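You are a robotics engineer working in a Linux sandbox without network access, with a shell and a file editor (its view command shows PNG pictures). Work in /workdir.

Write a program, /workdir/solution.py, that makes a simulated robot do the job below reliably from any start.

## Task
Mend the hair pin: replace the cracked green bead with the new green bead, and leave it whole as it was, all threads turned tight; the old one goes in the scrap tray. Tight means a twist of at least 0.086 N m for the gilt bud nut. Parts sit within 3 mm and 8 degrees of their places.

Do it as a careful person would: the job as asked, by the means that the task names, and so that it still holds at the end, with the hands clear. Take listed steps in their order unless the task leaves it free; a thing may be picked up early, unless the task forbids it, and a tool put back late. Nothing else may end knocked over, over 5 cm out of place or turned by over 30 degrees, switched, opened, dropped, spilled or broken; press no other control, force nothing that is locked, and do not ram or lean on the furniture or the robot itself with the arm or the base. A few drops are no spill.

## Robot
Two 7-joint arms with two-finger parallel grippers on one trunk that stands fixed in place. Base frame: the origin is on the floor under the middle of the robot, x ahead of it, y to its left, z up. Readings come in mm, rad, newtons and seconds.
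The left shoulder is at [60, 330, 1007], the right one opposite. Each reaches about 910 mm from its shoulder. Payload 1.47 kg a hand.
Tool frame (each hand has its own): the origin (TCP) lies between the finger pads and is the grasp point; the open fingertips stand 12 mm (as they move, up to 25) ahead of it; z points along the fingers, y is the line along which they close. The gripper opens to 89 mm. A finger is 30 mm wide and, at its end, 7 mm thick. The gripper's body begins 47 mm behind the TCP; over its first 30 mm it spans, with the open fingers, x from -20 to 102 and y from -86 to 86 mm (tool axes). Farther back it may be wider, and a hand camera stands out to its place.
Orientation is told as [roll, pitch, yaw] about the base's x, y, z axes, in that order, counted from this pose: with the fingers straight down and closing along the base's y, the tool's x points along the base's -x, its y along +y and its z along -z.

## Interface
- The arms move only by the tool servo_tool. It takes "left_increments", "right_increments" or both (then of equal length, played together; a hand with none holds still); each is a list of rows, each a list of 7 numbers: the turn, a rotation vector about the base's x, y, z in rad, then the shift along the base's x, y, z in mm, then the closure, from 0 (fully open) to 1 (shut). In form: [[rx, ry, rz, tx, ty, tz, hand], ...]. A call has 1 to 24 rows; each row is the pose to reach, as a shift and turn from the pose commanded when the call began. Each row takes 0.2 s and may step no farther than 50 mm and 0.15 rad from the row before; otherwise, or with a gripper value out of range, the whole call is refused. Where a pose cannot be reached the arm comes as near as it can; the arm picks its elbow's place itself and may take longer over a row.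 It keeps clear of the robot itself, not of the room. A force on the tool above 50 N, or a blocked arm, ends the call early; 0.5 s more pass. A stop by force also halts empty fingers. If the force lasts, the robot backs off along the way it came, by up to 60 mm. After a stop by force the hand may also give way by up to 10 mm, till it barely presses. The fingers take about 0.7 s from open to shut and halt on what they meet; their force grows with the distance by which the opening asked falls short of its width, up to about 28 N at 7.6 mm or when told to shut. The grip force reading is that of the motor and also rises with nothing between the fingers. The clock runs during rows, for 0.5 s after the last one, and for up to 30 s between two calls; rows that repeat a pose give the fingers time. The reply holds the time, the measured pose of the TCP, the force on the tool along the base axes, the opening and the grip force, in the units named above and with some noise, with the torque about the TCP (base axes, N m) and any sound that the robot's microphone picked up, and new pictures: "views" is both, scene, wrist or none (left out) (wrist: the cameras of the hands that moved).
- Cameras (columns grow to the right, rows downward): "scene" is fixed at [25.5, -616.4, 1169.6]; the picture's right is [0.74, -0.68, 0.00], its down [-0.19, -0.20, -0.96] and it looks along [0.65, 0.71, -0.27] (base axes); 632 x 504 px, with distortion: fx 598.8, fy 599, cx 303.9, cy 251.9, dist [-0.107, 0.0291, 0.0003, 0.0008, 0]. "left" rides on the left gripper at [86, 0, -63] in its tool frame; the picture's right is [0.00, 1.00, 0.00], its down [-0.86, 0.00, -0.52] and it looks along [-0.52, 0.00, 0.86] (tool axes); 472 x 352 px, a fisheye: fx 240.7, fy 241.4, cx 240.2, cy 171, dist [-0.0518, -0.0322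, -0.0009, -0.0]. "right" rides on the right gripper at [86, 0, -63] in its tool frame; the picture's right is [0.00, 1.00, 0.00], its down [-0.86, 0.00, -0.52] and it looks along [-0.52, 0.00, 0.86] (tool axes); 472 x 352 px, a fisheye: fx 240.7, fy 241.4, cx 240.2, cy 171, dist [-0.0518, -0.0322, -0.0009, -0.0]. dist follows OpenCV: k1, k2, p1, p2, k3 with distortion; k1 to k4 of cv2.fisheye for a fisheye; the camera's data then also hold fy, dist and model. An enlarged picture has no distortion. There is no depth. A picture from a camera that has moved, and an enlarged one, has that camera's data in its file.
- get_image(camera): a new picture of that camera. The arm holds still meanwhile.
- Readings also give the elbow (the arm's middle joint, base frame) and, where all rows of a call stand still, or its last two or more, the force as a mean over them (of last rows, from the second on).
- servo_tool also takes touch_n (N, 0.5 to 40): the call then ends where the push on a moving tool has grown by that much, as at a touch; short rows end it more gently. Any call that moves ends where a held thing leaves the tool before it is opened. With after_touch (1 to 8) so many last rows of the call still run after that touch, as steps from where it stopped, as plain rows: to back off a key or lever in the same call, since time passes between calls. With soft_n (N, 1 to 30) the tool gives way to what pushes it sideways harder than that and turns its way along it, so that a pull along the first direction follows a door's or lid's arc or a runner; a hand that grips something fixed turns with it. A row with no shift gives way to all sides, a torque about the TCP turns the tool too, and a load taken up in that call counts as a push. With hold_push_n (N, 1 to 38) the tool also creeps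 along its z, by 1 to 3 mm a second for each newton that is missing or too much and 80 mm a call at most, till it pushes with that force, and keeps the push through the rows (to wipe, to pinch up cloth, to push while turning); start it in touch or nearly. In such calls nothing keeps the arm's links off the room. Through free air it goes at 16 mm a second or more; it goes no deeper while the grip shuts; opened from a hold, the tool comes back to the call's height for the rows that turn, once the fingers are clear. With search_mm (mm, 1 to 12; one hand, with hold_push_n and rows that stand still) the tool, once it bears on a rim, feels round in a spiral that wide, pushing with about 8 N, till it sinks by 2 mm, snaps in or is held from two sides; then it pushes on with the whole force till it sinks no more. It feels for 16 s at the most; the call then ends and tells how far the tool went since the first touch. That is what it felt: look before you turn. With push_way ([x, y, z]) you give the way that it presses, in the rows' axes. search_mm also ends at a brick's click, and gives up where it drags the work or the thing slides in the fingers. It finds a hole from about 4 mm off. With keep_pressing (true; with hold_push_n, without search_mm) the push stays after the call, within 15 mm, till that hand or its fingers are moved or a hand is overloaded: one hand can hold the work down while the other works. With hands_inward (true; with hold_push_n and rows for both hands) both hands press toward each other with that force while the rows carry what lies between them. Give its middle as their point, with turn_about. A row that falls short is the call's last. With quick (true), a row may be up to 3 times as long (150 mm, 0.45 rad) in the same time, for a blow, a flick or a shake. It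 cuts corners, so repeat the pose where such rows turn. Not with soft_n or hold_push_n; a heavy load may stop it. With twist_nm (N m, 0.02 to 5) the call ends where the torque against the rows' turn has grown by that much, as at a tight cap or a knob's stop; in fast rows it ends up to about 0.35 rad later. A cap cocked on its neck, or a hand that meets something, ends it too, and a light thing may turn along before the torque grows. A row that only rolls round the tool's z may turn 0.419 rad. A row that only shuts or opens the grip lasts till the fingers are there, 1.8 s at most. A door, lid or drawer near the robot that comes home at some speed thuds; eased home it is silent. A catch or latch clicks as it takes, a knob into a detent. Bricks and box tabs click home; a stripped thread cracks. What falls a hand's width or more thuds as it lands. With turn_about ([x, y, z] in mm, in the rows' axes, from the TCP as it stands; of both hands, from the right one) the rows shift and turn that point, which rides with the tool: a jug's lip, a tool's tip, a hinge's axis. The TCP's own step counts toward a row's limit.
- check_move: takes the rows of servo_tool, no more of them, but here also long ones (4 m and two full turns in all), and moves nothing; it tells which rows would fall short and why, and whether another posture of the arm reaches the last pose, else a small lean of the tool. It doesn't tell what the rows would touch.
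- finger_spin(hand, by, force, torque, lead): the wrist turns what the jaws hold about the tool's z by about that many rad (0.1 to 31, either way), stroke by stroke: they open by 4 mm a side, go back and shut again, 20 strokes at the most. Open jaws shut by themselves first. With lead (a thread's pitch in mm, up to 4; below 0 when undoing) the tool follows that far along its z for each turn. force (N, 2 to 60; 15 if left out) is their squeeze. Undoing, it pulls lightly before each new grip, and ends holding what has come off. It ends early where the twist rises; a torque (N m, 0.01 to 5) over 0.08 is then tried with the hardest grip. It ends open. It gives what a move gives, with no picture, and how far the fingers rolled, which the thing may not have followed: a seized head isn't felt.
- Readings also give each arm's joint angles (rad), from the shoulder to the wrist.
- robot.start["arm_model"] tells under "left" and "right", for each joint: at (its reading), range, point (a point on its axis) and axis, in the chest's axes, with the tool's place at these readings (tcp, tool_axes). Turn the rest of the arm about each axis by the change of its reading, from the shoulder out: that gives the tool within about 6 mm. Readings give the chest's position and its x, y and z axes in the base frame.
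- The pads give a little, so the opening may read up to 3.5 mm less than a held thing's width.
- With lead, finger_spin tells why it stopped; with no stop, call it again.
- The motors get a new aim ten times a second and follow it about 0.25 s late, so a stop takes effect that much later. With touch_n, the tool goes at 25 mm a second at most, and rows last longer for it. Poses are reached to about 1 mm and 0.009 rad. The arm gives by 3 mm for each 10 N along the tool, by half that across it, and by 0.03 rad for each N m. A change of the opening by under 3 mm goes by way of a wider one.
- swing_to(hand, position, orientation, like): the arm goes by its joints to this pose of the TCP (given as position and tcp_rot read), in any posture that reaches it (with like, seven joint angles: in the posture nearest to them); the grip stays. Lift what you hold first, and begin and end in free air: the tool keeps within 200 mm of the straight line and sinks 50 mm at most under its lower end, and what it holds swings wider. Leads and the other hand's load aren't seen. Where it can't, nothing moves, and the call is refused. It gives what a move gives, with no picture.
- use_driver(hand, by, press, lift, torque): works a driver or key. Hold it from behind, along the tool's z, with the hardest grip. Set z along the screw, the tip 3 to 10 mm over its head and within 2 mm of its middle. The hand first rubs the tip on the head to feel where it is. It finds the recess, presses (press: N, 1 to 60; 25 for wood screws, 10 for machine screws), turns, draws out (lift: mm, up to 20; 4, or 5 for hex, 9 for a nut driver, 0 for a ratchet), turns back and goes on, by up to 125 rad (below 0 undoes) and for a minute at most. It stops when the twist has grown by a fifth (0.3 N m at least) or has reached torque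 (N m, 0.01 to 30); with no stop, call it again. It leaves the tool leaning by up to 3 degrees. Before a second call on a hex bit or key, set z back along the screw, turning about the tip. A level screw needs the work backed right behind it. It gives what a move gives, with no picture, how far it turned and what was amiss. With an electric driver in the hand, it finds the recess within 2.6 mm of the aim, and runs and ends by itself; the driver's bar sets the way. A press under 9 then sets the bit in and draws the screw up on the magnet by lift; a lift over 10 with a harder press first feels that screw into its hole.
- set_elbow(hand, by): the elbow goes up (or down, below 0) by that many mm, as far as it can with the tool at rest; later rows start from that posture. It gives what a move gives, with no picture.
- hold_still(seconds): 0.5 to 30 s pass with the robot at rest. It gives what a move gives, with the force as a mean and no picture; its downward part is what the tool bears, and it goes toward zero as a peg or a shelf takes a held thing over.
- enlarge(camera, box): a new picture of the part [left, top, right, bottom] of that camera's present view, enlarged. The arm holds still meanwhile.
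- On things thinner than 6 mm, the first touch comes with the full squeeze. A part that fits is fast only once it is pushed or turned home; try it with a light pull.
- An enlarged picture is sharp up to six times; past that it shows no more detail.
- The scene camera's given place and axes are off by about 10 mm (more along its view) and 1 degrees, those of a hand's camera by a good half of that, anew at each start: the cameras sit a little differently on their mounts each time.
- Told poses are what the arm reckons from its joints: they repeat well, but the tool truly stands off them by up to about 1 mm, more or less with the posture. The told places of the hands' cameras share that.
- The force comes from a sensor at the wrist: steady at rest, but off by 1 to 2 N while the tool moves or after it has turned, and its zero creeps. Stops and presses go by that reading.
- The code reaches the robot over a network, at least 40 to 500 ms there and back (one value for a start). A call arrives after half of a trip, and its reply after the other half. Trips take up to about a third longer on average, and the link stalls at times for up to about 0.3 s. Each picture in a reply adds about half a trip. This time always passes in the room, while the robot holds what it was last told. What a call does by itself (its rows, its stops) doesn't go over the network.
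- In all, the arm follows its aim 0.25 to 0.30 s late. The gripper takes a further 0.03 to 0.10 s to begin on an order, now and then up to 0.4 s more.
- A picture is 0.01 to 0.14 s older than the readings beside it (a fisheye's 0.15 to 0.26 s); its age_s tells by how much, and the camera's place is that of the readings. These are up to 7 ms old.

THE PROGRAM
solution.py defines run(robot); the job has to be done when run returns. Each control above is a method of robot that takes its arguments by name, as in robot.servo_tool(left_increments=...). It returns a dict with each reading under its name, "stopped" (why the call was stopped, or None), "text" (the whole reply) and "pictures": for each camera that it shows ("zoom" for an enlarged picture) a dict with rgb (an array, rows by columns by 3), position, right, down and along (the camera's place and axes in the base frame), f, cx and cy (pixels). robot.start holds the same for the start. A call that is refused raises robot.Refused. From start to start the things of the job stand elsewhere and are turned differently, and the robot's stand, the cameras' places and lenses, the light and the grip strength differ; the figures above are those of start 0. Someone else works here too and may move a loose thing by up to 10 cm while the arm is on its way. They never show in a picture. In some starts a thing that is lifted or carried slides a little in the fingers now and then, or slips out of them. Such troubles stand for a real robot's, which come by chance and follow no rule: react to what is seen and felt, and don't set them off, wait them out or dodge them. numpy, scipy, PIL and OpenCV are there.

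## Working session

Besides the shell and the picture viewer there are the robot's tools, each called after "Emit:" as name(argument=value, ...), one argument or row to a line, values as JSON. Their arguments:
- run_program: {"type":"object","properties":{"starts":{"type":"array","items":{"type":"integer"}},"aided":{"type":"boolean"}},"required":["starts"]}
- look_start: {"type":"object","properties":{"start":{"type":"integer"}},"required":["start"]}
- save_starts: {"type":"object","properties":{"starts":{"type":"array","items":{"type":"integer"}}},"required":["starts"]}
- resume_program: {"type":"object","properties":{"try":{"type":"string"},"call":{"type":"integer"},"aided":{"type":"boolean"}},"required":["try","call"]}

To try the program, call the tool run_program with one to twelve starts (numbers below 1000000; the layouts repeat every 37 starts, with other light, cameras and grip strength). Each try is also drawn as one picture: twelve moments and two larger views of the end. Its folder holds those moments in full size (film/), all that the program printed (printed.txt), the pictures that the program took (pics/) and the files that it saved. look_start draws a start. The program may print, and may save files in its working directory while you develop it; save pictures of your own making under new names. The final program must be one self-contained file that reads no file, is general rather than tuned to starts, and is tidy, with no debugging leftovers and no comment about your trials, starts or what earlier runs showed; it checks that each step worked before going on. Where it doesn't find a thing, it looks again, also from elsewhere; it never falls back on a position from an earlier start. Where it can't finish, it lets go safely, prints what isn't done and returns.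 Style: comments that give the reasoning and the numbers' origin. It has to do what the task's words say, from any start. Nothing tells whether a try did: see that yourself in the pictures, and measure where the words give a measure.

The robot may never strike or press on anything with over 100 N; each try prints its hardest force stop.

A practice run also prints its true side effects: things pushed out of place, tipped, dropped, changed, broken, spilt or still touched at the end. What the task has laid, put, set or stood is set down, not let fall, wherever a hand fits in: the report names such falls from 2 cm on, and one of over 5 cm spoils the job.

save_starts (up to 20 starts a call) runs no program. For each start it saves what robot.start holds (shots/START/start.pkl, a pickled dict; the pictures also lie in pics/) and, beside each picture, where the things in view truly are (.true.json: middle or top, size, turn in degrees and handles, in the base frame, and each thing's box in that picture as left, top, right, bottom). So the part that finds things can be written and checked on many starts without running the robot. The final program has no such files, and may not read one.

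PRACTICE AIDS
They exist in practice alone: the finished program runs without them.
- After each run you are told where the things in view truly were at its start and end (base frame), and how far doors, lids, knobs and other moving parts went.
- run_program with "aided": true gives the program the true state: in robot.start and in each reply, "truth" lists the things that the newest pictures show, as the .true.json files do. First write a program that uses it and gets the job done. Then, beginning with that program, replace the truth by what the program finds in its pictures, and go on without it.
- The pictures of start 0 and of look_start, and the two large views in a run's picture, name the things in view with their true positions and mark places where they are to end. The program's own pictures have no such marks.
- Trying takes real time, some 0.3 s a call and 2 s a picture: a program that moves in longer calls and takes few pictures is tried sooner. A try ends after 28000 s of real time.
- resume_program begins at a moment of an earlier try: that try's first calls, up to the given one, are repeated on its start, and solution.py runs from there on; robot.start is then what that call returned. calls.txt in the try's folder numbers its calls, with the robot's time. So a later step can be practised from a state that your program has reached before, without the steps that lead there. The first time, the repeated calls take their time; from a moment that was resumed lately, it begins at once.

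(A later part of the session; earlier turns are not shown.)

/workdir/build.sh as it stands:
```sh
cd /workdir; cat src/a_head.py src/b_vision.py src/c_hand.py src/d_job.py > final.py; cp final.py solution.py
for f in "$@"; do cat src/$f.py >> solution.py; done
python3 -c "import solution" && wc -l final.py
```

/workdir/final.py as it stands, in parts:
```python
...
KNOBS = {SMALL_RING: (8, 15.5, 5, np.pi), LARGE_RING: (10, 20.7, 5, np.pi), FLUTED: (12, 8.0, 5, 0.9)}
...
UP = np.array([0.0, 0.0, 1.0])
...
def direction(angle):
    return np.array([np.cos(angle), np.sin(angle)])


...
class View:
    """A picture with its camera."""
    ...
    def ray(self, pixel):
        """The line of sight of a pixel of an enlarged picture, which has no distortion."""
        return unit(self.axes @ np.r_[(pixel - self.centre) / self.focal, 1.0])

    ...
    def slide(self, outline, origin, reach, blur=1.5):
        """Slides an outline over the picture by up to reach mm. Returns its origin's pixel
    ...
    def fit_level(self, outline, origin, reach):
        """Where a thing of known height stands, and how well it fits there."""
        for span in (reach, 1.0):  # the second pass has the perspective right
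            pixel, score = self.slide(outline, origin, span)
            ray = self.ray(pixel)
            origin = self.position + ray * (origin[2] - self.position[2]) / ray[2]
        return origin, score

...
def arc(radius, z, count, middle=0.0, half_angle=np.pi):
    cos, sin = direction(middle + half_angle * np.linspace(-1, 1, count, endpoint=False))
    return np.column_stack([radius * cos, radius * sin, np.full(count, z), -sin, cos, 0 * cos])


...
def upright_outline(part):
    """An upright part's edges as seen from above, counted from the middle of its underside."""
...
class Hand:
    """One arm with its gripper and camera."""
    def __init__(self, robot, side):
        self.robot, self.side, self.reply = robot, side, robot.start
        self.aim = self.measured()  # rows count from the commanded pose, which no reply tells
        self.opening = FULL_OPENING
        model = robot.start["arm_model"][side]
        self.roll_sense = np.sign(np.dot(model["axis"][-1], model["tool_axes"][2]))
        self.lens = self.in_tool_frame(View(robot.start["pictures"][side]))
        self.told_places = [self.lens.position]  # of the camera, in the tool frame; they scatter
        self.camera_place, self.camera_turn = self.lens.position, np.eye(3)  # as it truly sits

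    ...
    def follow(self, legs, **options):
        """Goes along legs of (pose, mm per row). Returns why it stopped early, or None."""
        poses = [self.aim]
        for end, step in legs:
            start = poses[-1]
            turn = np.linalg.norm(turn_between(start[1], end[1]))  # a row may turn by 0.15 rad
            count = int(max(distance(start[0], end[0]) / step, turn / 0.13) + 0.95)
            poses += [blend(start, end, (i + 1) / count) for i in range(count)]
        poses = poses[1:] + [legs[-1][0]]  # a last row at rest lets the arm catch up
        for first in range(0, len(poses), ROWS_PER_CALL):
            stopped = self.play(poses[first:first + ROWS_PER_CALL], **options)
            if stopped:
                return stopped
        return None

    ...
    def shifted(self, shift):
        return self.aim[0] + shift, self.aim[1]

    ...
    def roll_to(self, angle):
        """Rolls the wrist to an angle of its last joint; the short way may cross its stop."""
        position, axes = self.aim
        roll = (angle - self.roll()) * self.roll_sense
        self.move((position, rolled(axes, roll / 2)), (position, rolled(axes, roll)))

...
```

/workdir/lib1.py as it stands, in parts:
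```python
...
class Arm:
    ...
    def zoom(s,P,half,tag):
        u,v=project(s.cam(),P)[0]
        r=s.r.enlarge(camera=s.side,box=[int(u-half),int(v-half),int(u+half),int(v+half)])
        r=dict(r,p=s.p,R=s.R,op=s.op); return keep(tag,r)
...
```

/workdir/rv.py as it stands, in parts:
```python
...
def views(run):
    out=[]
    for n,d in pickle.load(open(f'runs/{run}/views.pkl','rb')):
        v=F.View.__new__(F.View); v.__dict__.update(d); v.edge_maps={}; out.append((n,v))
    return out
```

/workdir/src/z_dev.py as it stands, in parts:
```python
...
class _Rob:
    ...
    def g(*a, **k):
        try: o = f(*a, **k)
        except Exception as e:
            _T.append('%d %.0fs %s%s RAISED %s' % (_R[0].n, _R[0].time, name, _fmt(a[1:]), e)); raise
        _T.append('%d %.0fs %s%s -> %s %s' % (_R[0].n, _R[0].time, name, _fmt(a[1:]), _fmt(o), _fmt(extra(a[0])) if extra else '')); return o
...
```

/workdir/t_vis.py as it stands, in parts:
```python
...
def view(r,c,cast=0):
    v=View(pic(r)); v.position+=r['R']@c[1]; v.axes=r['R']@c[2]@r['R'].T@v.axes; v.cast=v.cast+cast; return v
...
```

Emit:
run_program(
  starts=[121],
)

```text
start 121: the program ran to its end; ended at 932 s after 282 calls; force stops 0; side effects: none; picture: runs/047_start121/film.png
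truly, at the start (base frame, mm): gilt foot cup middle [675.0, -80.0, 773.0], turned -90.0 degrees; new green bead middle [620.0, 71.0, 730.0], turned -135.0 degrees; fluted gilt bead middle [675.0, -80.0, 803.0], turned -90.0 degrees; red bead middle [675.0, -80.0, 816.0], turned -90.0 degrees; large petal ring middle [675.0, -80.0, 829.0], turned -90.0 degrees; white bead middle [675.0, -80.0, 841.0], turned -90.0 degrees; small petal ring middle [675.0, -80.0, 852.0], turned -90.0 degrees; blue bead middle [675.0, -80.0, 864.0], turned -90.0 degrees; gilt bud nut middle [675.0, -80.0, 882.0], turned -90.0 degrees; cracked green bead middle [675.0, -80.0, 788.0], turned -90.0 degrees; pin scrap top [578.0, -35.0, 724.0], turned -91.0 degrees; scrap tray middle [578.0, -35.0, 730.0], turned -91.0 degrees
truly, at the end (base frame, mm): gilt foot cup middle [675.0, -80.0, 773.0], turned -90.0 degrees; new green bead middle [675.0, -80.0, 788.0], turned -148.0 degrees; fluted gilt bead middle [675.0, -80.0, 803.0], turned -90.0 degrees; red bead middle [675.0, -80.0, 816.0], turned -90.0 degrees; large petal ring middle [675.0, -80.0, 829.0], turned -90.0 degrees; white bead middle [675.0, -80.0, 841.0], turned -90.0 degrees; small petal ring middle [675.0, -80.0, 852.0], turned -90.0 degrees; blue bead middle [675.0, -80.0, 864.0], turned -89.0 degrees; gilt bud nut middle [675.0, -80.0, 882.0], turned 18.0 degrees; cracked green bead middle [579.0, -34.0, 734.0], turned -82.0 degrees; pin scrap top [578.0, -35.0, 724.0], turned -91.0 degrees; scrap tray middle [578.0, -35.0, 730.0], turned -91.0 degrees; hair pin leaflet middle [847.0, -106.0, 853.0], turned -89.0 degrees; steel wire spool middle [815.0, -375.0, 738.0], turned -90.0 degrees; brass wire spool middle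 [895.0, -365.0, 738.0], turned -90.0 degrees
The hair pin is mended, and the cracked bead is in the scrap tray.
```

```bash
cd /workdir && ls runs/041_start121/film runs/042_start121 runs/042_start121/film runs/046_start121; cat runs/046_start121/calls.txt | tail -12; grep -v "fit_level\|approach" runs/047_start121/trace.txt | cut -c1-170 | sed -n 8,30p
```

```text
runs/041_start121/film:
00_0s.png
01_8s.png
02_14s.png
03_23s.png
04_29s.png
05_35s.png
06_35s.png
07_88s.png
08_140s.png
09_200s.png
10_233s.png
11_244s.png

runs/042_start121:
calls.txt
film
film.png
printed.txt
solution.py

runs/042_start121/film:
00_0s.png
01_8s.png
02_14s.png
03_23s.png
04_29s.png
05_35s.png
06_35s.png
07_88s.png
08_140s.png
09_200s.png
10_233s.png
11_233s.png

runs/046_start121:
calls.txt
film
film.png
printed.txt
solution.py
22 36.9 s servo_tool
23 88.1 s finger_spin
24 89.3 s servo_tool
25 140.4 s finger_spin
26 141.5 s servo_tool
27 200.2 s finger_spin
28 201.1 s servo_tool
29 232.6 s finger_spin
30 234.1 s servo_tool
31 235.4 s servo_tool
32 237.6 s servo_tool
33 238.8 s servo_tool
11 18s free_spot(blue bead 0.87) -> [654.0, 26.0] 
13 25s lower(([644.23, 24.46, 733.88] <a>)) -> 14.12 ([644.7, 24.6, 748.0] F [-0.1, -0.2, 0.1] 22.10 stopped in row 12 (right hand): the force on the tool change)
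13 25s feel_bench() -> None ([676.0, -78.0] 720.08 [-0.04, -0.03, 0.3])
17 30s tilt_camera([-0.0, 0.0, 0.0]) -> None [0.12, -0.15, -0.24]
17 30s measure_pin() -> None ([675.12, -79.9] 720.08 [-0.04, -0.03, 0.3])
19 31s seen_on_pin(gilt bud nut) -> True 
22 36s lower(([675.12, -79.9, 895.58] <a>)) -> -0.38 ([674.7, -80.0, 895.2] F [0.0, -0.5, 0.1] 42.00 )
23 call spin [675.2, -80.7, 896.8] -10.996 None
25 call spin [675.4, -80.5, 899.3] -10.996 None
27 call spin [675.3, -80.6, 900.5] -10.996 None
29 call spin [674.9, -80.4, 906.2] -4.887 it has come off its thread and is still held
29 217s spin(-1) -> (37.88 it has come off its thread and is still held) ([674.9, -80.4, 906.2] F [-0.3, 0.0, -0.1] 22.10 it has come off its thread and is still held)
32 226s roll_to(0.74) -> None (0.40 0.74 -0.01 1.11 -0.01 1.28 0.54)
32 226s take(gilt bud nut) -> None 
32 226s free_spot(gilt bud nut 0.00) -> [629.12, -231.9] 
34 235s lower(([628.99, -232.73, 743.58] <a>)) -> 3.82 ([629.3, -232.6, 747.4] F [0.0, 0.1, 0.6] 22.10 stopped in row 17 (right hand): the force on the tool change)
35 236s set_fingers(30) -> None ([629.3, -232.6, 747.3] F [0.1, 0.3, 0.2] 30.00 )
36 238s bring(gilt bud nut .) -> None (0.21 0.59 -0.05 1.77 0.04 0.78 0.35)
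39 244s swing(([547.93, -79.64, 989.53] <a>)) -> None (-0.95 0.49 1.65 2.06 -0.94 0.92 1.04)
41 246s seen_on_pin(blue bead) -> True 
44 250s lower(([665.23, -79.92, 887.16] <a>)) -> -0.26 ([665.3, -80.3, 886.9] F [0.1, -0.3, 0.1] 25.90 )
45 252s set_fingers(0) -> None ([665.3, -80.3, 887.0] F [-0.1, -0.4, 0.2] 16.10 )
46 254s take(blue bead) -> None 
```

```bash
cd /workdir && python3 -c "
from PIL import Image
fs=['runs/041_start121/film/10_233s.png','runs/042_start121/film/11_233s.png','runs/041_start121/film/11_244s.png']
import glob
fs.append(sorted(glob.glob('runs/046_start121/film/*'))[-1])
ims=[Image.open(f) for f in fs]; print(ims[0].size)
W,H=ims[0].size
o=Image.new('RGB',(4*360,600))
for i,m in enumerate(ims): o.paste(m.crop((int(W*.3),int(H*.42),int(W*.3)+120,int(H*.42)+200)).resize((360,600),Image.LANCZOS),(360*i,0))
o.save('pics/c121.png')"
```

```text
(640, 400)
```

View /workdir/pics/c121.png

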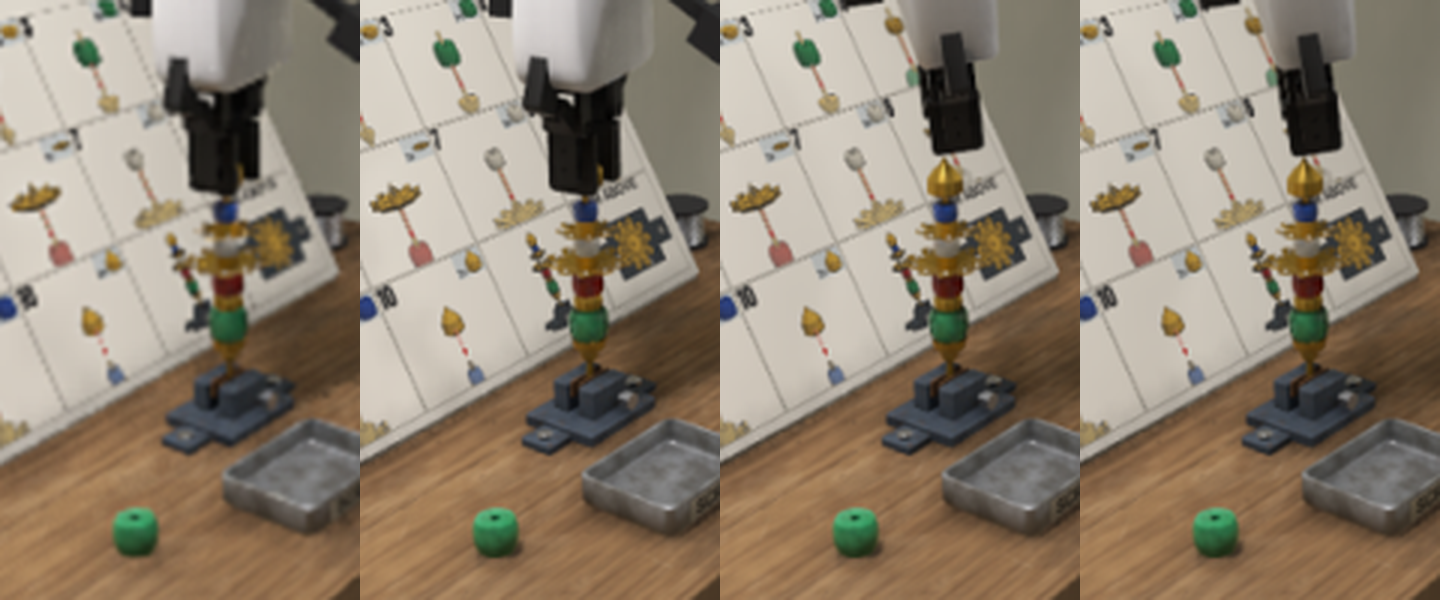

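```bash
cd /workdir && cat > src/x11.py <<'E'


def run(robot):
    st = robot.start
    print('stopped:', repr(st.get('stopped')))
    st.update(robot.get_image(camera='right'))
    st.setdefault('arm_model', {'right': dict(axis=[[0, 0, 1]], tool_axes=np.eye(3))})
    h = Hand(robot, 'right'); h.opening = 0
    print(h.follow([(h.shifted(10 * UP), 4)]))
    print('\n'.join(l for l in h.reply['text'].split('\n') if not l.startswith(('left','chest'))))
    try: h.roll_to(0.74)
    except Setback as e: print(e)
    print('\n'.join(l for l in h.reply['text'].split('\n') if not l.startswith(('left','chest'))))
E
sh build.sh x11
```

```text
1237 final.py
```

Emit:
resume_program(
  try="041_start121",
  call=29,
)

```text
start 121: the program ran to its end; ended at 242 s after 4 calls; force stops 0; side effects: pin bud is still touched; picture: runs/048_start121/film.png
truly, at the start (base frame, mm): gilt foot cup middle [675.0, -80.0, 773.0], turned -90.0 degrees; new green bead middle [620.0, 71.0, 730.0], turned -135.0 degrees; fluted gilt bead middle [675.0, -80.0, 803.0], turned -90.0 degrees; red bead middle [675.0, -80.0, 816.0], turned -90.0 degrees; large petal ring middle [675.0, -80.0, 829.0], turned -90.0 degrees; white bead middle [675.0, -80.0, 841.0], turned -90.0 degrees; small petal ring middle [675.0, -80.0, 852.0], turned -90.0 degrees; blue bead middle [675.0, -80.0, 864.0], turned -90.0 degrees; gilt bud nut middle [675.0, -80.0, 882.0], turned -90.0 degrees; cracked green bead middle [675.0, -80.0, 788.0], turned -90.0 degrees; pin scrap top [578.0, -35.0, 724.0], turned -91.0 degrees; scrap tray middle [578.0, -35.0, 730.0], turned -91.0 degrees
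truly, at the end (base frame, mm): gilt foot cup middle [675.0, -80.0, 773.0], turned -90.0 degrees; new green bead middle [620.0, 71.0, 730.0], turned -135.0 degrees; fluted gilt bead middle [675.0, -80.0, 803.0], turned -90.0 degrees; red bead middle [675.0, -80.0, 816.0], turned -90.0 degrees; large petal ring middle [675.0, -80.0, 829.0], turned -90.0 degrees; white bead middle [675.0, -80.0, 841.0], turned -90.0 degrees; small petal ring middle [675.0, -80.0, 852.0], turned -90.0 degrees; blue bead middle [675.0, -80.0, 864.0], turned -89.0 degrees; gilt bud nut middle [674.0, -81.0, 901.0], turned -109.0 degrees; cracked green bead middle [675.0, -80.0, 788.0], turned -90.0 degrees; pin scrap top [578.0, -35.0, 724.0], turned -91.0 degrees; hair pin leaflet middle [847.0, -106.0, 853.0], turned -89.0 degrees; scrap tray middle [578.0, -35.0, 730.0], turned -91.0 degrees; iron wire spool middle [815.0, 210.0, 738.0], turned -90.0 degrees; steel wire spool middle [815.0, -375.0, 738.0], turned -90.0 degrees; pumice tin middle [895.0, 210.0, 740.0], turned -90.0 degrees
stopped: 'it has come off its thread and is still held'
None
time_s: 234.4
right_position: [674.4, -80.2, 916.1]
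right_tcp_rot: [-0.018, -0.005, 0.187]
right_contact_force: [-0.5, 0.1, 0.3]
right_torque: [0.0, -0.06, -0.01]
right_opening: 21.6
right_finger_force: 23.7
right_joint angles: [0.063, 0.813, 0.572, 1.108, -0.436, 1.33, -2.737]
right_elbow: [301.1, -286.0, 1176.1]
right joints allow a turn about the tool's z of: [6.283, -0.349]
time_s: 241.7
right_position: [674.4, -80.3, 915.7]
right_tcp_rot: [0.018, 0.007, 2.997]
right_contact_force: [0.2, 0.1, -0.3]
right_torque: [-0.01, 0.03, -0.01]
right_opening: 21.6
right_finger_force: 23.5
right_joint angles: [0.401, 0.745, -0.016, 1.117, -0.009, 1.281, 0.538]
right_elbow: [278.8, -237.9, 1186.9]
right joints allow a turn about the tool's z of: [2.793, -3.84]
```

```bash
cd /workdir && sed -n 180,255p runs/041_start120/calls.txt | awk '{printf "%s:%s:%s ", $1,$2,substr($4,1,5)} END{print ""}'; python3 -c "
from PIL import Image, ImageDraw
import glob
fs=sorted(glob.glob('runs/041_start120/pics/*zoom.png'))[-10:]
o=Image.new('RGB',(5*320,640))
for i,f in enumerate(fs):
    m=Image.open(f).convert('RGB').resize((320,320)); ImageDraw.Draw(m).text((3,3),f[-12:],fill='yellow'); o.paste(m,(320*(i%5),320*(i//5)))
o.save('pics/c120.png')"
```

```text
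180:580.8:servo 181:581.0:enlar 182:583.0:servo 183:588.6:servo 184:591.7:servo 185:591.9:enlar 186:593.0:servo 187:596.1:servo 188:597.5:servo 189:600.4:servo 190:601.7:servo 191:602.9:servo 192:608.4:servo 193:610.7:servo 194:610.9:enlar 195:614.7:servo 196:615.0:get_i 197:617.0:servo 198:617.2:get_i 199:619.2:servo 200:619.4:get_i 201:621.4:servo 202:626.9:servo 203:630.0:servo 204:630.2:enlar 205:631.5:servo 206:634.8:servo 207:635.9:servo 208:638.0:servo 209:639.2:servo 210:640.1:servo 211:644.4:servo 212:644.6:enlar 213:648.4:servo 214:648.6:get_i 215:650.6:servo 216:650.9:get_i 217:653.0:servo 218:653.2:get_i 219:655.2:servo 220:660.7:servo 221:663.8:servo 222:664.0:enlar 223:665.6:servo 224:668.9:servo 225:671.1:servo 226:673.0:servo 227:674.9:servo 228:676.9:swing 229:679.0:servo 230:684.5:servo 231:687.6:servo 232:687.8:enlar 233:689.1:servo 234:690.2:servo 235:690.4:enlar 236:692.0:servo 237:695.2:servo 238:698.3:servo 239:701.4:servo 240:707.0:servo 241:710.1:servo 242:710.3:enlar 243:711.5:servo 244:714.9:servo 245:718.3:servo 246:719.4:servo 247:720.4:servo 248:720.6:enlar 249:721.9:servo 250:723.0:servo 251:723.2:enlar 252:724.8:servo 253:728.0:servo 254:731.1:servo 255:735.1:servo 
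```

View /workdir/pics/c120.png

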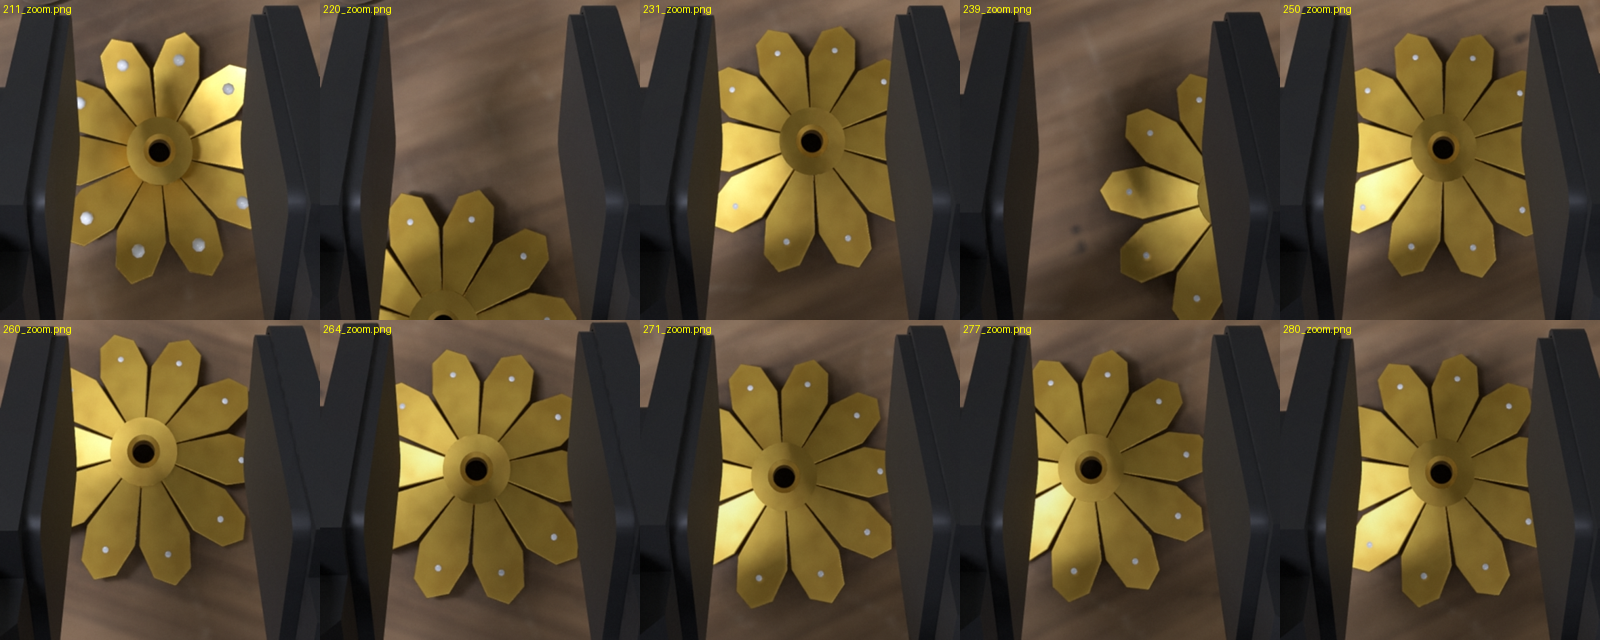

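```bash
cd /workdir && cat src/b_vision.py
```

```text
# ---------------------------------------------------------------------------------- pictures

def unit(vector):
    return vector / np.linalg.norm(vector)


def distance(a, b):
    return np.linalg.norm(np.subtract(a, b), axis=-1)


def direction(angle):
    return np.array([np.cos(angle), np.sin(angle)])


def wrapped(angle):
    return (angle + np.pi) % (2 * np.pi) - np.pi


def ramp(value, zero_at, one_at):
    return np.clip((value - zero_at) / (one_at - zero_at), 0, 1).astype(np.float32)


def grid(xs, ys):
    return np.stack(np.meshgrid(xs, ys, indexing="ij"), -1)


def raised(xy, z):
    """Points of the plane, lifted to z."""
    xy = np.asarray(xy, float)
    return np.concatenate([xy, np.full((*xy.shape[:-1], 1), z)], -1)


def peak(scores):
    return np.unravel_index(scores.argmax(), scores.shape)


# A tone is (log red/green, log green/blue, log green), so that a colour cast or another
# exposure only shifts it. This is the bench's wood in a light that leaves the tray neutral.
WOOD = np.array([0.24, 0.29, 4.5])


def tones(rgb):
    red, green, blue = np.moveaxis(np.log(rgb.astype(np.float32) + 6), -1, 0)
    return np.stack([red - green, green - blue, green], -1)


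def likeness(tone, colour):
    """From 0 to 1: how well tones answer to a colour's name."""
    redder, yellower, light = np.moveaxis(tone, -1, 0)
    if colour == "green":
        return ramp(redder, 0.0, -0.4) * ramp(yellower, 0.0, 0.2)
    if colour == "blue":
        return ramp(np.maximum(yellower, yellower + redder), -0.05, -0.4)
    if colour == "red":
        return ramp(redder, 0.4, 0.75) * ramp(yellower, 0.55, 0.3)
    if colour == "gilt":
        return ramp(yellower, 0.4, 0.65) * ramp(redder, 0.7, 0.5)
    if colour == "wood":
        return ramp(distance(tone[..., :2], WOOD[:2]), 0.22, 0.12)
    # White and grey differ from the black fingers only in lightness.
    darkest = WOOD[2] + {"white": 0.0, "grey": -0.55}[colour]
    return ramp(np.hypot(redder, yellower), 0.24, 0.12) * ramp(light, darkest, darkest + 0.25)


class View:
    """A picture with its camera."""

    def __init__(self, picture):
        self.rgb = picture["rgb"]
        self.position = np.array(picture["position"], float)
        self.axes = np.column_stack([picture[key] for key in ("right", "down", "along")])
        self.focal = np.array([picture["f"], picture.get("fy", picture["f"])])
        self.centre = np.array([picture["cx"], picture["cy"]])
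        self.fisheye = picture.get("model") == "fisheye"
        self.dist = np.r_[picture.get("dist", []), np.zeros(5)]
        self.cast = np.zeros(3)
        self.edge_maps = {}

    def pixels(self, points):
        local = (points - self.position) @ self.axes
        sideways = np.linalg.norm(local[..., :2], axis=-1, keepdims=True) + 1e-9
        angle = np.arctan2(sideways, local[..., 2:])
        if self.fisheye:
            radius = angle * np.polyval([*self.dist[3::-1], 1], angle ** 2)
        else:
            radius = np.tan(angle) * np.polyval([*self.dist[[4, 1, 0]], 1], np.tan(angle) ** 2)
        pixels = local[..., :2] / sideways * radius * self.focal + self.centre
        return np.where(angle < 1.15, pixels, -1e4)  # farther out the lens formulas fold back

    def ray(self, pixel):
        """The line of sight of a pixel of an enlarged picture, which has no distortion."""
        return unit(self.axes @ np.r_[(pixel - self.centre) / self.focal, 1.0])

    def colours_at(self, points):
        return cv2.remap(self.rgb, self.pixels(points).astype(np.float32), None, cv2.INTER_LINEAR)

    def tones_at(self, points):
        return tones(self.colours_at(points)) - self.cast

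    def shows(self, colour, points):
        """How much of a colour is seen at each point of a two-way table of points."""
        return likeness(self.tones_at(points), colour)

    def edges(self, blur):
        """Edges as complex numbers: twice the gradient's angle, and a strength that levels off
        at 1, so that neither the contrast nor which side is the lighter matters much."""
        if blur not in self.edge_maps:
            image = cv2.GaussianBlur(np.sqrt(self.rgb.astype(np.float32) + 10), (0, 0), blur)
            down, right = np.gradient(image, axis=(0, 1))
            strength = np.sqrt((right ** 2 + down ** 2).sum(2)) + 1e-6
            doubled = ((right + 1j * down) ** 2).sum(2)
            self.edge_maps[blur] = doubled / (strength * (strength + 0.5 / blur))
        return self.edge_maps[blur]

    def slide(self, outline, origin, reach, blur=1.5):
        """Slides an outline over the picture by up to reach mm. Returns its origin's pixel
        where it agrees best with the edges, and that agreement (1 at the most)."""
        points, tangents = outline[:, :3] + origin, outline[:, 3:]
        pixels = self.pixels(points)
        along = (self.pixels(points + 0.05 * tangents) - pixels) @ [1, 1j]
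        weights = -np.exp(-2j * np.angle(along)).astype(np.complex64) / len(points)
        margin = int(reach * self.focal[0] / distance(origin, self.position)) + 2
        size = 2 * margin + 1
        edges = np.pad(self.edges(blur), size)
        scores = np.zeros((size, size), np.float32)
        for (u, v), weight in zip(np.round(pixels).astype(int) + size - margin, weights):
            if 0 <= u < edges.shape[1] - size and 0 <= v < edges.shape[0] - size:
                scores += (edges[v:v + size, u:u + size] * weight).real
        v, u = peak(scores)
        return self.pixels(origin) + [u - margin, v - margin], float(scores[v, u])

    def fit_level(self, outline, origin, reach):
        """Where a thing of known height stands, and how well it fits there."""
        for span in (reach, 1.0):  # the second pass has the perspective right
            pixel, score = self.slide(outline, origin, span)
            ray = self.ray(pixel)
            origin = self.position + ray * (origin[2] - self.position[2]) / ray[2]
        return origin, score

    def fit_free(self, outline, origin, reach, depths, blur=1.2):
        """The same for a thing whose distance has to come from its size in the picture."""
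        away = unit(origin - self.position)
        fits = [(*self.slide(outline, origin + away * d, reach, blur), d) for d in depths]
        pixel, score, depth = max(fits, key=lambda fit: fit[1])
        return self.position + self.ray(pixel) * (distance(origin, self.position) + depth), score


# An outline is a table of edge points, each with its tangent: [x, y, z, tx, ty, tz].

def line(start, end, count):
    tangent = unit(np.subtract(end, start))
    return np.column_stack([np.linspace(start, end, count), np.tile(tangent, (count, 1))])


def arc(radius, z, count, middle=0.0, half_angle=np.pi):
    cos, sin = direction(middle + half_angle * np.linspace(-1, 1, count, endpoint=False))
    return np.column_stack([radius * cos, radius * sin, np.full(count, z), -sin, cos, 0 * cos])


def finger_outline(opening):
    """The fingers as their camera sees them, in the tool frame, when about 50 mm apart."""
    lines = []
    for side in (-1, 1):
        pad, back, knuckle = side * (opening / 2 + np.array([0.0, 7.3, 14.1]))
        lines += [line((10, pad, 21.2), (-12, pad, 21.2), 20),
                  line((-14.5, pad, 17), (-14.5, pad, -11), 30),
                  line((15, pad + 3 * side, 21.3), (15, back - side, 21.3), 14),
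                  line((15, back, 19), (15, back, 7), 12),
                  line((7.5, knuckle - 3 * side, 11.5), (7.5, knuckle - 0.4 * side, 11.5), 8),
                  line((7.5, knuckle, 10.5), (7.5, knuckle, -2.5), 12)]
    return np.vstack(lines)


def upright_outline(part):
    """An upright part's edges as seen from above, counted from the middle of its underside."""
    radius = part.width / 2 - 0.1
    if part is NUT:
        return np.vstack([arc(radius, COLLAR_RIM, 70), arc(*NUT_PROFILE[-1], 30)])
    girth = part.height if part.span > part.width else part.height / 2  # hub top or equator
    return np.vstack([arc(radius, girth, 30 if part is FLUTED else 80),
                      arc(CHAMFER_RADIUS, part.height, 30), arc(BORE_RADIUS, part.height, 40)])


def lying_outline(part, tilt, top):
    """A fallen part's edges as seen from above, counted from the middle of its grip, when its
    top points in the given direction."""
    if tilt == ON_BUD:
        edges = [arc(BORE_RADIUS, 0, 40), arc(11, COLLAR_FOOT, 50), arc(11, COLLAR_RIM, 25, np.pi, 1.5)]
    else:
        heights = np.linspace(0, 1, 5)  # a bead is a barrel, three quarters as wide at its ends
        barrel = np.column_stack([(1 - (heights - 0.5) ** 2) * part.width / 2, heights * part.height])
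        half = [(0, radius, z) for radius, z in (NUT_PROFILE if part is NUT else barrel)]
        corners = np.vstack([half, np.multiply(half[::-1], (1, -1, 1)), half[:1]])
        edges = [line(a, b, int(1.5 * distance(a, b))) for a, b in zip(corners, corners[1:])]
    outline = np.vstack(edges)
    outline[:, 2] -= (COLLAR_FOOT + COLLAR_RIM) / 2 if part is NUT else part.height / 2
    return Rotation.from_euler("ZY", [top, tilt]).apply(outline.reshape(-1, 3)).reshape(-1, 6)


def find_upright(view, part, guess, reach, least=0.36):
    """The middle of the part's underside, if it stands upright near the guess; else None.
    The least score lies between that of a part in plain view, 0.45 or more, and that of grain,
    glints or a part on its side, 0.25 at the most."""
    base, score = view.fit_level(upright_outline(part), guess, reach)
    face = base + arc(5.5, 0.7 * part.height, 24)[None, :, :3]
    colour = view.shows(part.colour, face)
    if part.colour == "gilt":  # polished metal may mirror the lamp so brightly that it looks white
        colour = np.maximum(colour, ramp(view.colours_at(face).max(-1), 200.0, 235.0))
    return base if score > least and colour.mean() > 0.3 else None


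def find_turn(view, part, base):
    """The direction of one of an upright part's pearls or flutes."""
    count, radius, height, half_angle = KNOBS[part]

    def agreement(turn):
        knobs = [arc(KNOB_RADIUS, height, 12, angle, half_angle) + [*radius * direction(angle), 0, 0, 0, 0]
                 for angle in turn + np.arange(count) * 2 * np.pi / count]
        return view.slide(np.vstack(knobs), base, 3)[1]

    return max(np.radians(np.arange(0, 360 / count)), key=agreement)


def find_lying(view, part, guess):
    """A bead or the nut that has fallen over near the guess: the middle of its grip, and its
    tilt with the direction of its top. None if there is none."""
    fits = [(*view.fit_level(lying_outline(part, tilt, top), guess + part.width / 2 * UP, 15), tilt, top)
            for tilt in ([ON_SIDE, ON_BUD] if part is NUT else [ON_SIDE])
            for top in np.radians(np.arange(-180, 180 if part is NUT else 0, 6))]
    middle, score, *lie = max(fits, key=lambda fit: fit[1])
    # The leaflet's white edge can match a bead's outline too, but its colour goes on beyond it.
    inside, outside = (view.shows(part.colour, middle + arc(radius, 0, 24)[None, :, :3]).mean()
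                       for radius in (4, part.width / 2 + 7))
    return (middle[:2], lie) if score > 0.28 and inside > 0.35 and outside < 0.25 else None


def find_stack(views, plane, levels, slack):
    """Finds the upright row of gilt, blue, gilt, red and green that the hair pin is; the
    leaflet's drawings are too small to match it. Each view may be off by slack cells.
    Returns the pin's place, the bench's level and the mean vote of the views: two of the five
    colours give a vote of 0.17, three give 0.31."""
    total = 0.0
    for view in views:
        votes = np.ones((len(levels), *plane.shape[:2]), np.float32)
        for part in (NUT, BLUE, LARGE_RING, RED, CRACKED):
            # From above, each part's top is hidden by the next: its colour shows low down.
            votes *= [view.shows(part.colour, raised(plane, level + part.seat + 2)) + 0.05
                      for level in levels]
        total = total + gaussian_filter(maximum_filter(votes ** 0.2, 2 * slack + 1), 2)
    level, row, column = peak(total)
    return plane[row, column], levels[level], total.max() / len(views)


class BenchMap:
    """Views of the bench redrawn as from straight above. Whatever stands tall, the hand too,
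    lands elsewhere on the map in each view; only what is low agrees among them."""

    CELL = 2.0

    def __init__(self, views, pin, level):
        self.views, self.pin, self.level = views, pin, level
        self.plane = pin + grid(np.arange(-230, 160, self.CELL), np.arange(-600, 600, self.CELL))
        self.wood = self.layers("wood", 0).max(0)
        self.bare = cv2.medianBlur((self.wood > 0.5).astype(np.uint8), 3)

    def layers(self, colour, height):
        points = raised(self.plane, self.level + height)
        return np.array([view.shows(colour, points) for view in self.views])

    def offsets(self, reach):
        steps = np.arange(-(reach // self.CELL), reach // self.CELL + 1) * self.CELL
        return grid(steps, steps)

    @staticmethod
    def share(layer, shape):
        """The layer's mean under a shape, for every place of the shape."""
        return cv2.filter2D(layer, -1, np.float32(shape / shape.sum()), borderType=cv2.BORDER_REPLICATE)

    def depth(self, mask):
        """How far a mask reaches round each cell."""
        return cv2.distanceTransform(mask, cv2.DIST_L2, 5) * self.CELL

    def leaflet(self):
        """Points on the leaflet: it is what is wider than the tray behind the pin, and it rises
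        from its foot at 60 degrees."""
        disc = np.uint8(distance(self.offsets(42), 0) <= 42)
        covered = cv2.medianBlur(1 - self.bare, 9)  # lines in its drawings have the wood's colour
        depth = self.depth(cv2.morphologyEx(covered, cv2.MORPH_OPEN, disc))
        points = raised(self.plane, self.level) + depth[..., None] * np.tan(np.pi / 3) * UP
        return points[::4, ::4][((depth > 0) & (self.plane[..., 0] > self.pin[0]))[::4, ::4]]

    def tray(self, near=None):
        """The middle of a grey oblong of the tray's size with wood round it, or None."""
        # It is widest at the rim, so its outline is truest on a plane just below that.
        wood, grey = (self.layers(colour, TRAY_RIM - 5).max(0) for colour in ("wood", "grey"))
        grey *= 1 - wood
        best = np.zeros_like(grey)
        offsets = self.offsets(TRAY_LENGTH)
        for turn in np.radians(np.arange(0, 180, 7.5)):
            outside = np.maximum(abs(offsets @ direction(turn)) - TRAY_LENGTH / 2,
                                 abs(offsets @ direction(turn + np.pi / 2)) - TRAY_WIDTH / 2)
            inner = self.share(grey - wood, outside < 0)
            best = np.maximum(best, inner * self.share(wood, (outside > 2) & (outside < 14)))
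        # A corner of the leaflet or of the floor has wood on two sides only, and stays under
        # one half. From close by, the hand hides some of the wood round the tray too.
        if near is not None:
            best = best + 0.2 * (distance(self.plane, near) < 15)
        return self.plane[peak(best)] if best.max() > 0.5 else None

    def patches(self, part):
        """Places with a patch of the part's colour and size, the likeliest first."""
        outside = distance(self.offsets(part.span / 2 + 12), 0) - part.span / 2
        inner, outer = outside < -1, (outside > 3) & (outside < 11)
        scores = np.array([np.clip(self.share(layer, inner) - 1.5 * self.share(layer, outer), 0, 1)
                           for layer in self.layers(part.colour, part.height / 2)])
        score = scores.mean(0) * (1 - self.share(self.wood, outside < -part.span / 4))
        score *= 0.5 + 0.5 * self.share(self.wood, outer)
        tops = (score == maximum_filter(score, 11)) & (score > 0.15)
        return self.plane[tops][np.argsort(-score[tops])]
```

```bash
cd /workdir && cat rv.py src/x10.py ed.py; cat runs/041_start120/pics/231_zoom.json | head -c 600; grep "locate(.*ring" runs/040_start101/trace.txt
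```

```text
import pickle, numpy as np
import final as F
def views(run):
    out=[]
    for n,d in pickle.load(open(f'runs/{run}/views.pkl','rb')):
        v=F.View.__new__(F.View); v.__dict__.update(d); v.edge_maps={}; out.append((n,v))
    return out
def _run(robot):
    j = restore(robot, *S46, stack=(*BEADS_AND_RINGS, NEW), carried=NUT, places={CRACKED: [691, -177]}); h = j.hand
    j.set_down(NUT, np.array([560., -130.]), 0.0)
    j.survey(); j.overview = j.bench
    for part, xy, lean, hd in ((BLUE, [640, 45], 50, -10), (SMALL_RING, [620, -40], 50, -10), (WHITE, [735, -50], 66, 20),
        (LARGE_RING, [640, 120], 50, -10), (RED, [645, 62], 50, -10), (FLUTED, [638, 20], 50, -10), (NEW, [715, 90], 60, -20)):
        try:
            j.regain_posture(); j.take(part)
            j.travel(np.array(xy, float), 60, np.radians(lean), np.radians(hd)); h.lower(j.at_height(5.5 + part.lift), slowly=30)
        except Setback as e: print(e)
        j.let_go(part); h.move(j.at_height(180))
        _T.append('LAID %s %s' % (part.name, truth(robot, part.name, 'left'),))
        try: j.bring(part, j.park)
        except Setback as e: print(e)
        _T.append('DONE %s' % (truth(robot, part.name, 'left'),))
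    j.withdraw()
def sub(f,*pairs):
    s=open('src/'+f).read()
    for a,b in zip(pairs[::2],pairs[1::2]):
        assert s.count(a)==1,(s.count(a),a); s=s.replace(a,b)
    open('src/'+f,'w').write(s)
def between(f,a,b,new):
    s=open('src/'+f).read(); i=s.index(a); j=s.index(b,i); open('src/'+f,'w').write(s[:i]+new+s[j:])
{"position": [581.4, -135.5, 893.9], "right": [-0.3406, -0.9402, 0.0042], "down": [-0.8909, 0.3214, -0.3209], "along": [0.3005, -0.113, -0.9471], "f": 1129.4, "cx": 226.2, "cy": -75.2, "age_s": 0.248}182 540s locate(large petal ring) -> ([629.68, 134.2] None) 
216 608s locate(small petal ring) -> ([677.74, -201.8] None) 
```

```bash
cd /workdir && cat > t16.py <<'E'
import glob, re, json, sys, numpy as np, final as F
from PIL import Image
from rv import views
from multiprocessing import Pool
def ag(view, part, base, r, h):
    count, radius, height, half = F.KNOBS[part]
    def a(turn):
        k=[F.arc(r,h,12,an,half)+[*radius*F.direction(an),0,0,0,0] for an in turn+np.arange(count)*2*np.pi/count]
        return view.slide(np.vstack(k), base, 3)[1]
    return max(a(t) for t in np.radians(np.arange(0,360/count)))
def one(f):
    run=f.split('/')[1]; V=dict(views(run)); out=[]
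    for l in open(f):
        m=re.match(r'(\d+) \S+ locate\((\w+) petal ring\) -> \(\[(\S+), (\S+)\]',l)
        if m and int(m[1]) in V:
            p=F.LARGE_RING if m[2]=='large' else F.SMALL_RING; b=np.array([float(m[3]),float(m[4]),720.]); v=V[int(m[1])]
            out.append((m[2],run,int(m[1]),round(ag(v,p,b,1.2,5),2),round(ag(v,p,b,0.6,7.5),2)))
    return out
if __name__=='__main__':
    R=sum(Pool(8).map(one,sorted(glob.glob('runs/03[48]_*/trace.txt')+glob.glob('runs/040_*/trace.txt'))),[])
    for n in('large','small'):
        r=sorted([x for x in R if x[0]==n],key=lambda x:x[3]); print(n,len(r),r[:5],r[-1], 'maxsmall',max(x[4] for x in r),'mindiff',min(x[3]-x[4] for x in r))
    for n in (211,231,250,260,264,271,277,280):
        d=json.load(open(f'runs/041_start120/pics/{n}_zoom.json')); d['rgb']=np.array(Image.open(f'runs/041_start120/pics/{n}_zoom.png').convert('RGB'))
        v=F.View(d); ray=v.ray(np.array(v.rgb.shape[1::-1])/2); g=v.position+ray*(728-v.position[2])/ray[2]; g[2]=720
        b,s=v.fit_level(F.upright_outline(F.LARGE_RING),g,15)
        print(n,v.rgb.shape,b.round(1),round(s,2),round(ag(v,F.LARGE_RING,b,1.2,5),2),[round(ag(v,F.LARGE_RING,b,0.6,h),2) for h in (5,6.5,8,9.5)])
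E
timeout 550 python3 t16.py
```

```text
large 37 [('large', '038_start96', 190, 0.42, 0.25), ('large', '034_start78', 175, 0.44, 0.31), ('large', '034_start81', 174, 0.44, 0.29), ('large', '038_start91', 176, 0.44, 0.24), ('large', '034_start77', 175, 0.46, 0.33)] ('large', '038_start87', 180, 0.56, 0.36) maxsmall 0.41 mindiff 0.10000000000000003
small 36 [('small', '038_start92', 233, 0.62, 0.38), ('small', '038_start96', 224, 0.64, 0.37), ('small', '038_start90', 211, 0.65, 0.45), ('small', '040_start102', 212, 0.65, 0.47), ('small', '040_start111', 224, 0.65, 0.48)] ('small', '040_start107', 210, 0.73, 0.53) maxsmall 0.53 mindiff 0.16999999999999993
211 (472, 472, 3) [ 622.5 -161.7  720. ] 0.53 0.41 [0.25, 0.18, 0.12, 0.11]
231 (472, 472, 3) [ 592.4 -144.2  720. ] 0.47 0.2 [0.53, 0.41, 0.18, 0.14]
250 (472, 472, 3) [ 577.2 -162.7  720. ] 0.45 0.22 [0.56, 0.41, 0.15, 0.13]
260 (472, 472, 3) [ 577.4 -162.9  720. ] 0.57 0.19 [0.52, 0.4, 0.21, 0.14]
264 (472, 472, 3) [ 577.3 -163.5  720. ] 0.52 0.22 [0.5, 0.41, 0.2, 0.14]
271 (472, 472, 3) [ 581.9 -183.3  720. ] 0.39 0.22 [0.51, 0.39, 0.2, 0.12]
277 (472, 472, 3) [ 576.8 -198.9  720. ] 0.44 0.2 [0.54, 0.44, 0.25, 0.13]
280 (472, 472, 3) [ 576.7 -198.7  720. ] 0.41 0.18 [0.54, 0.44, 0.22, 0.14]
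```

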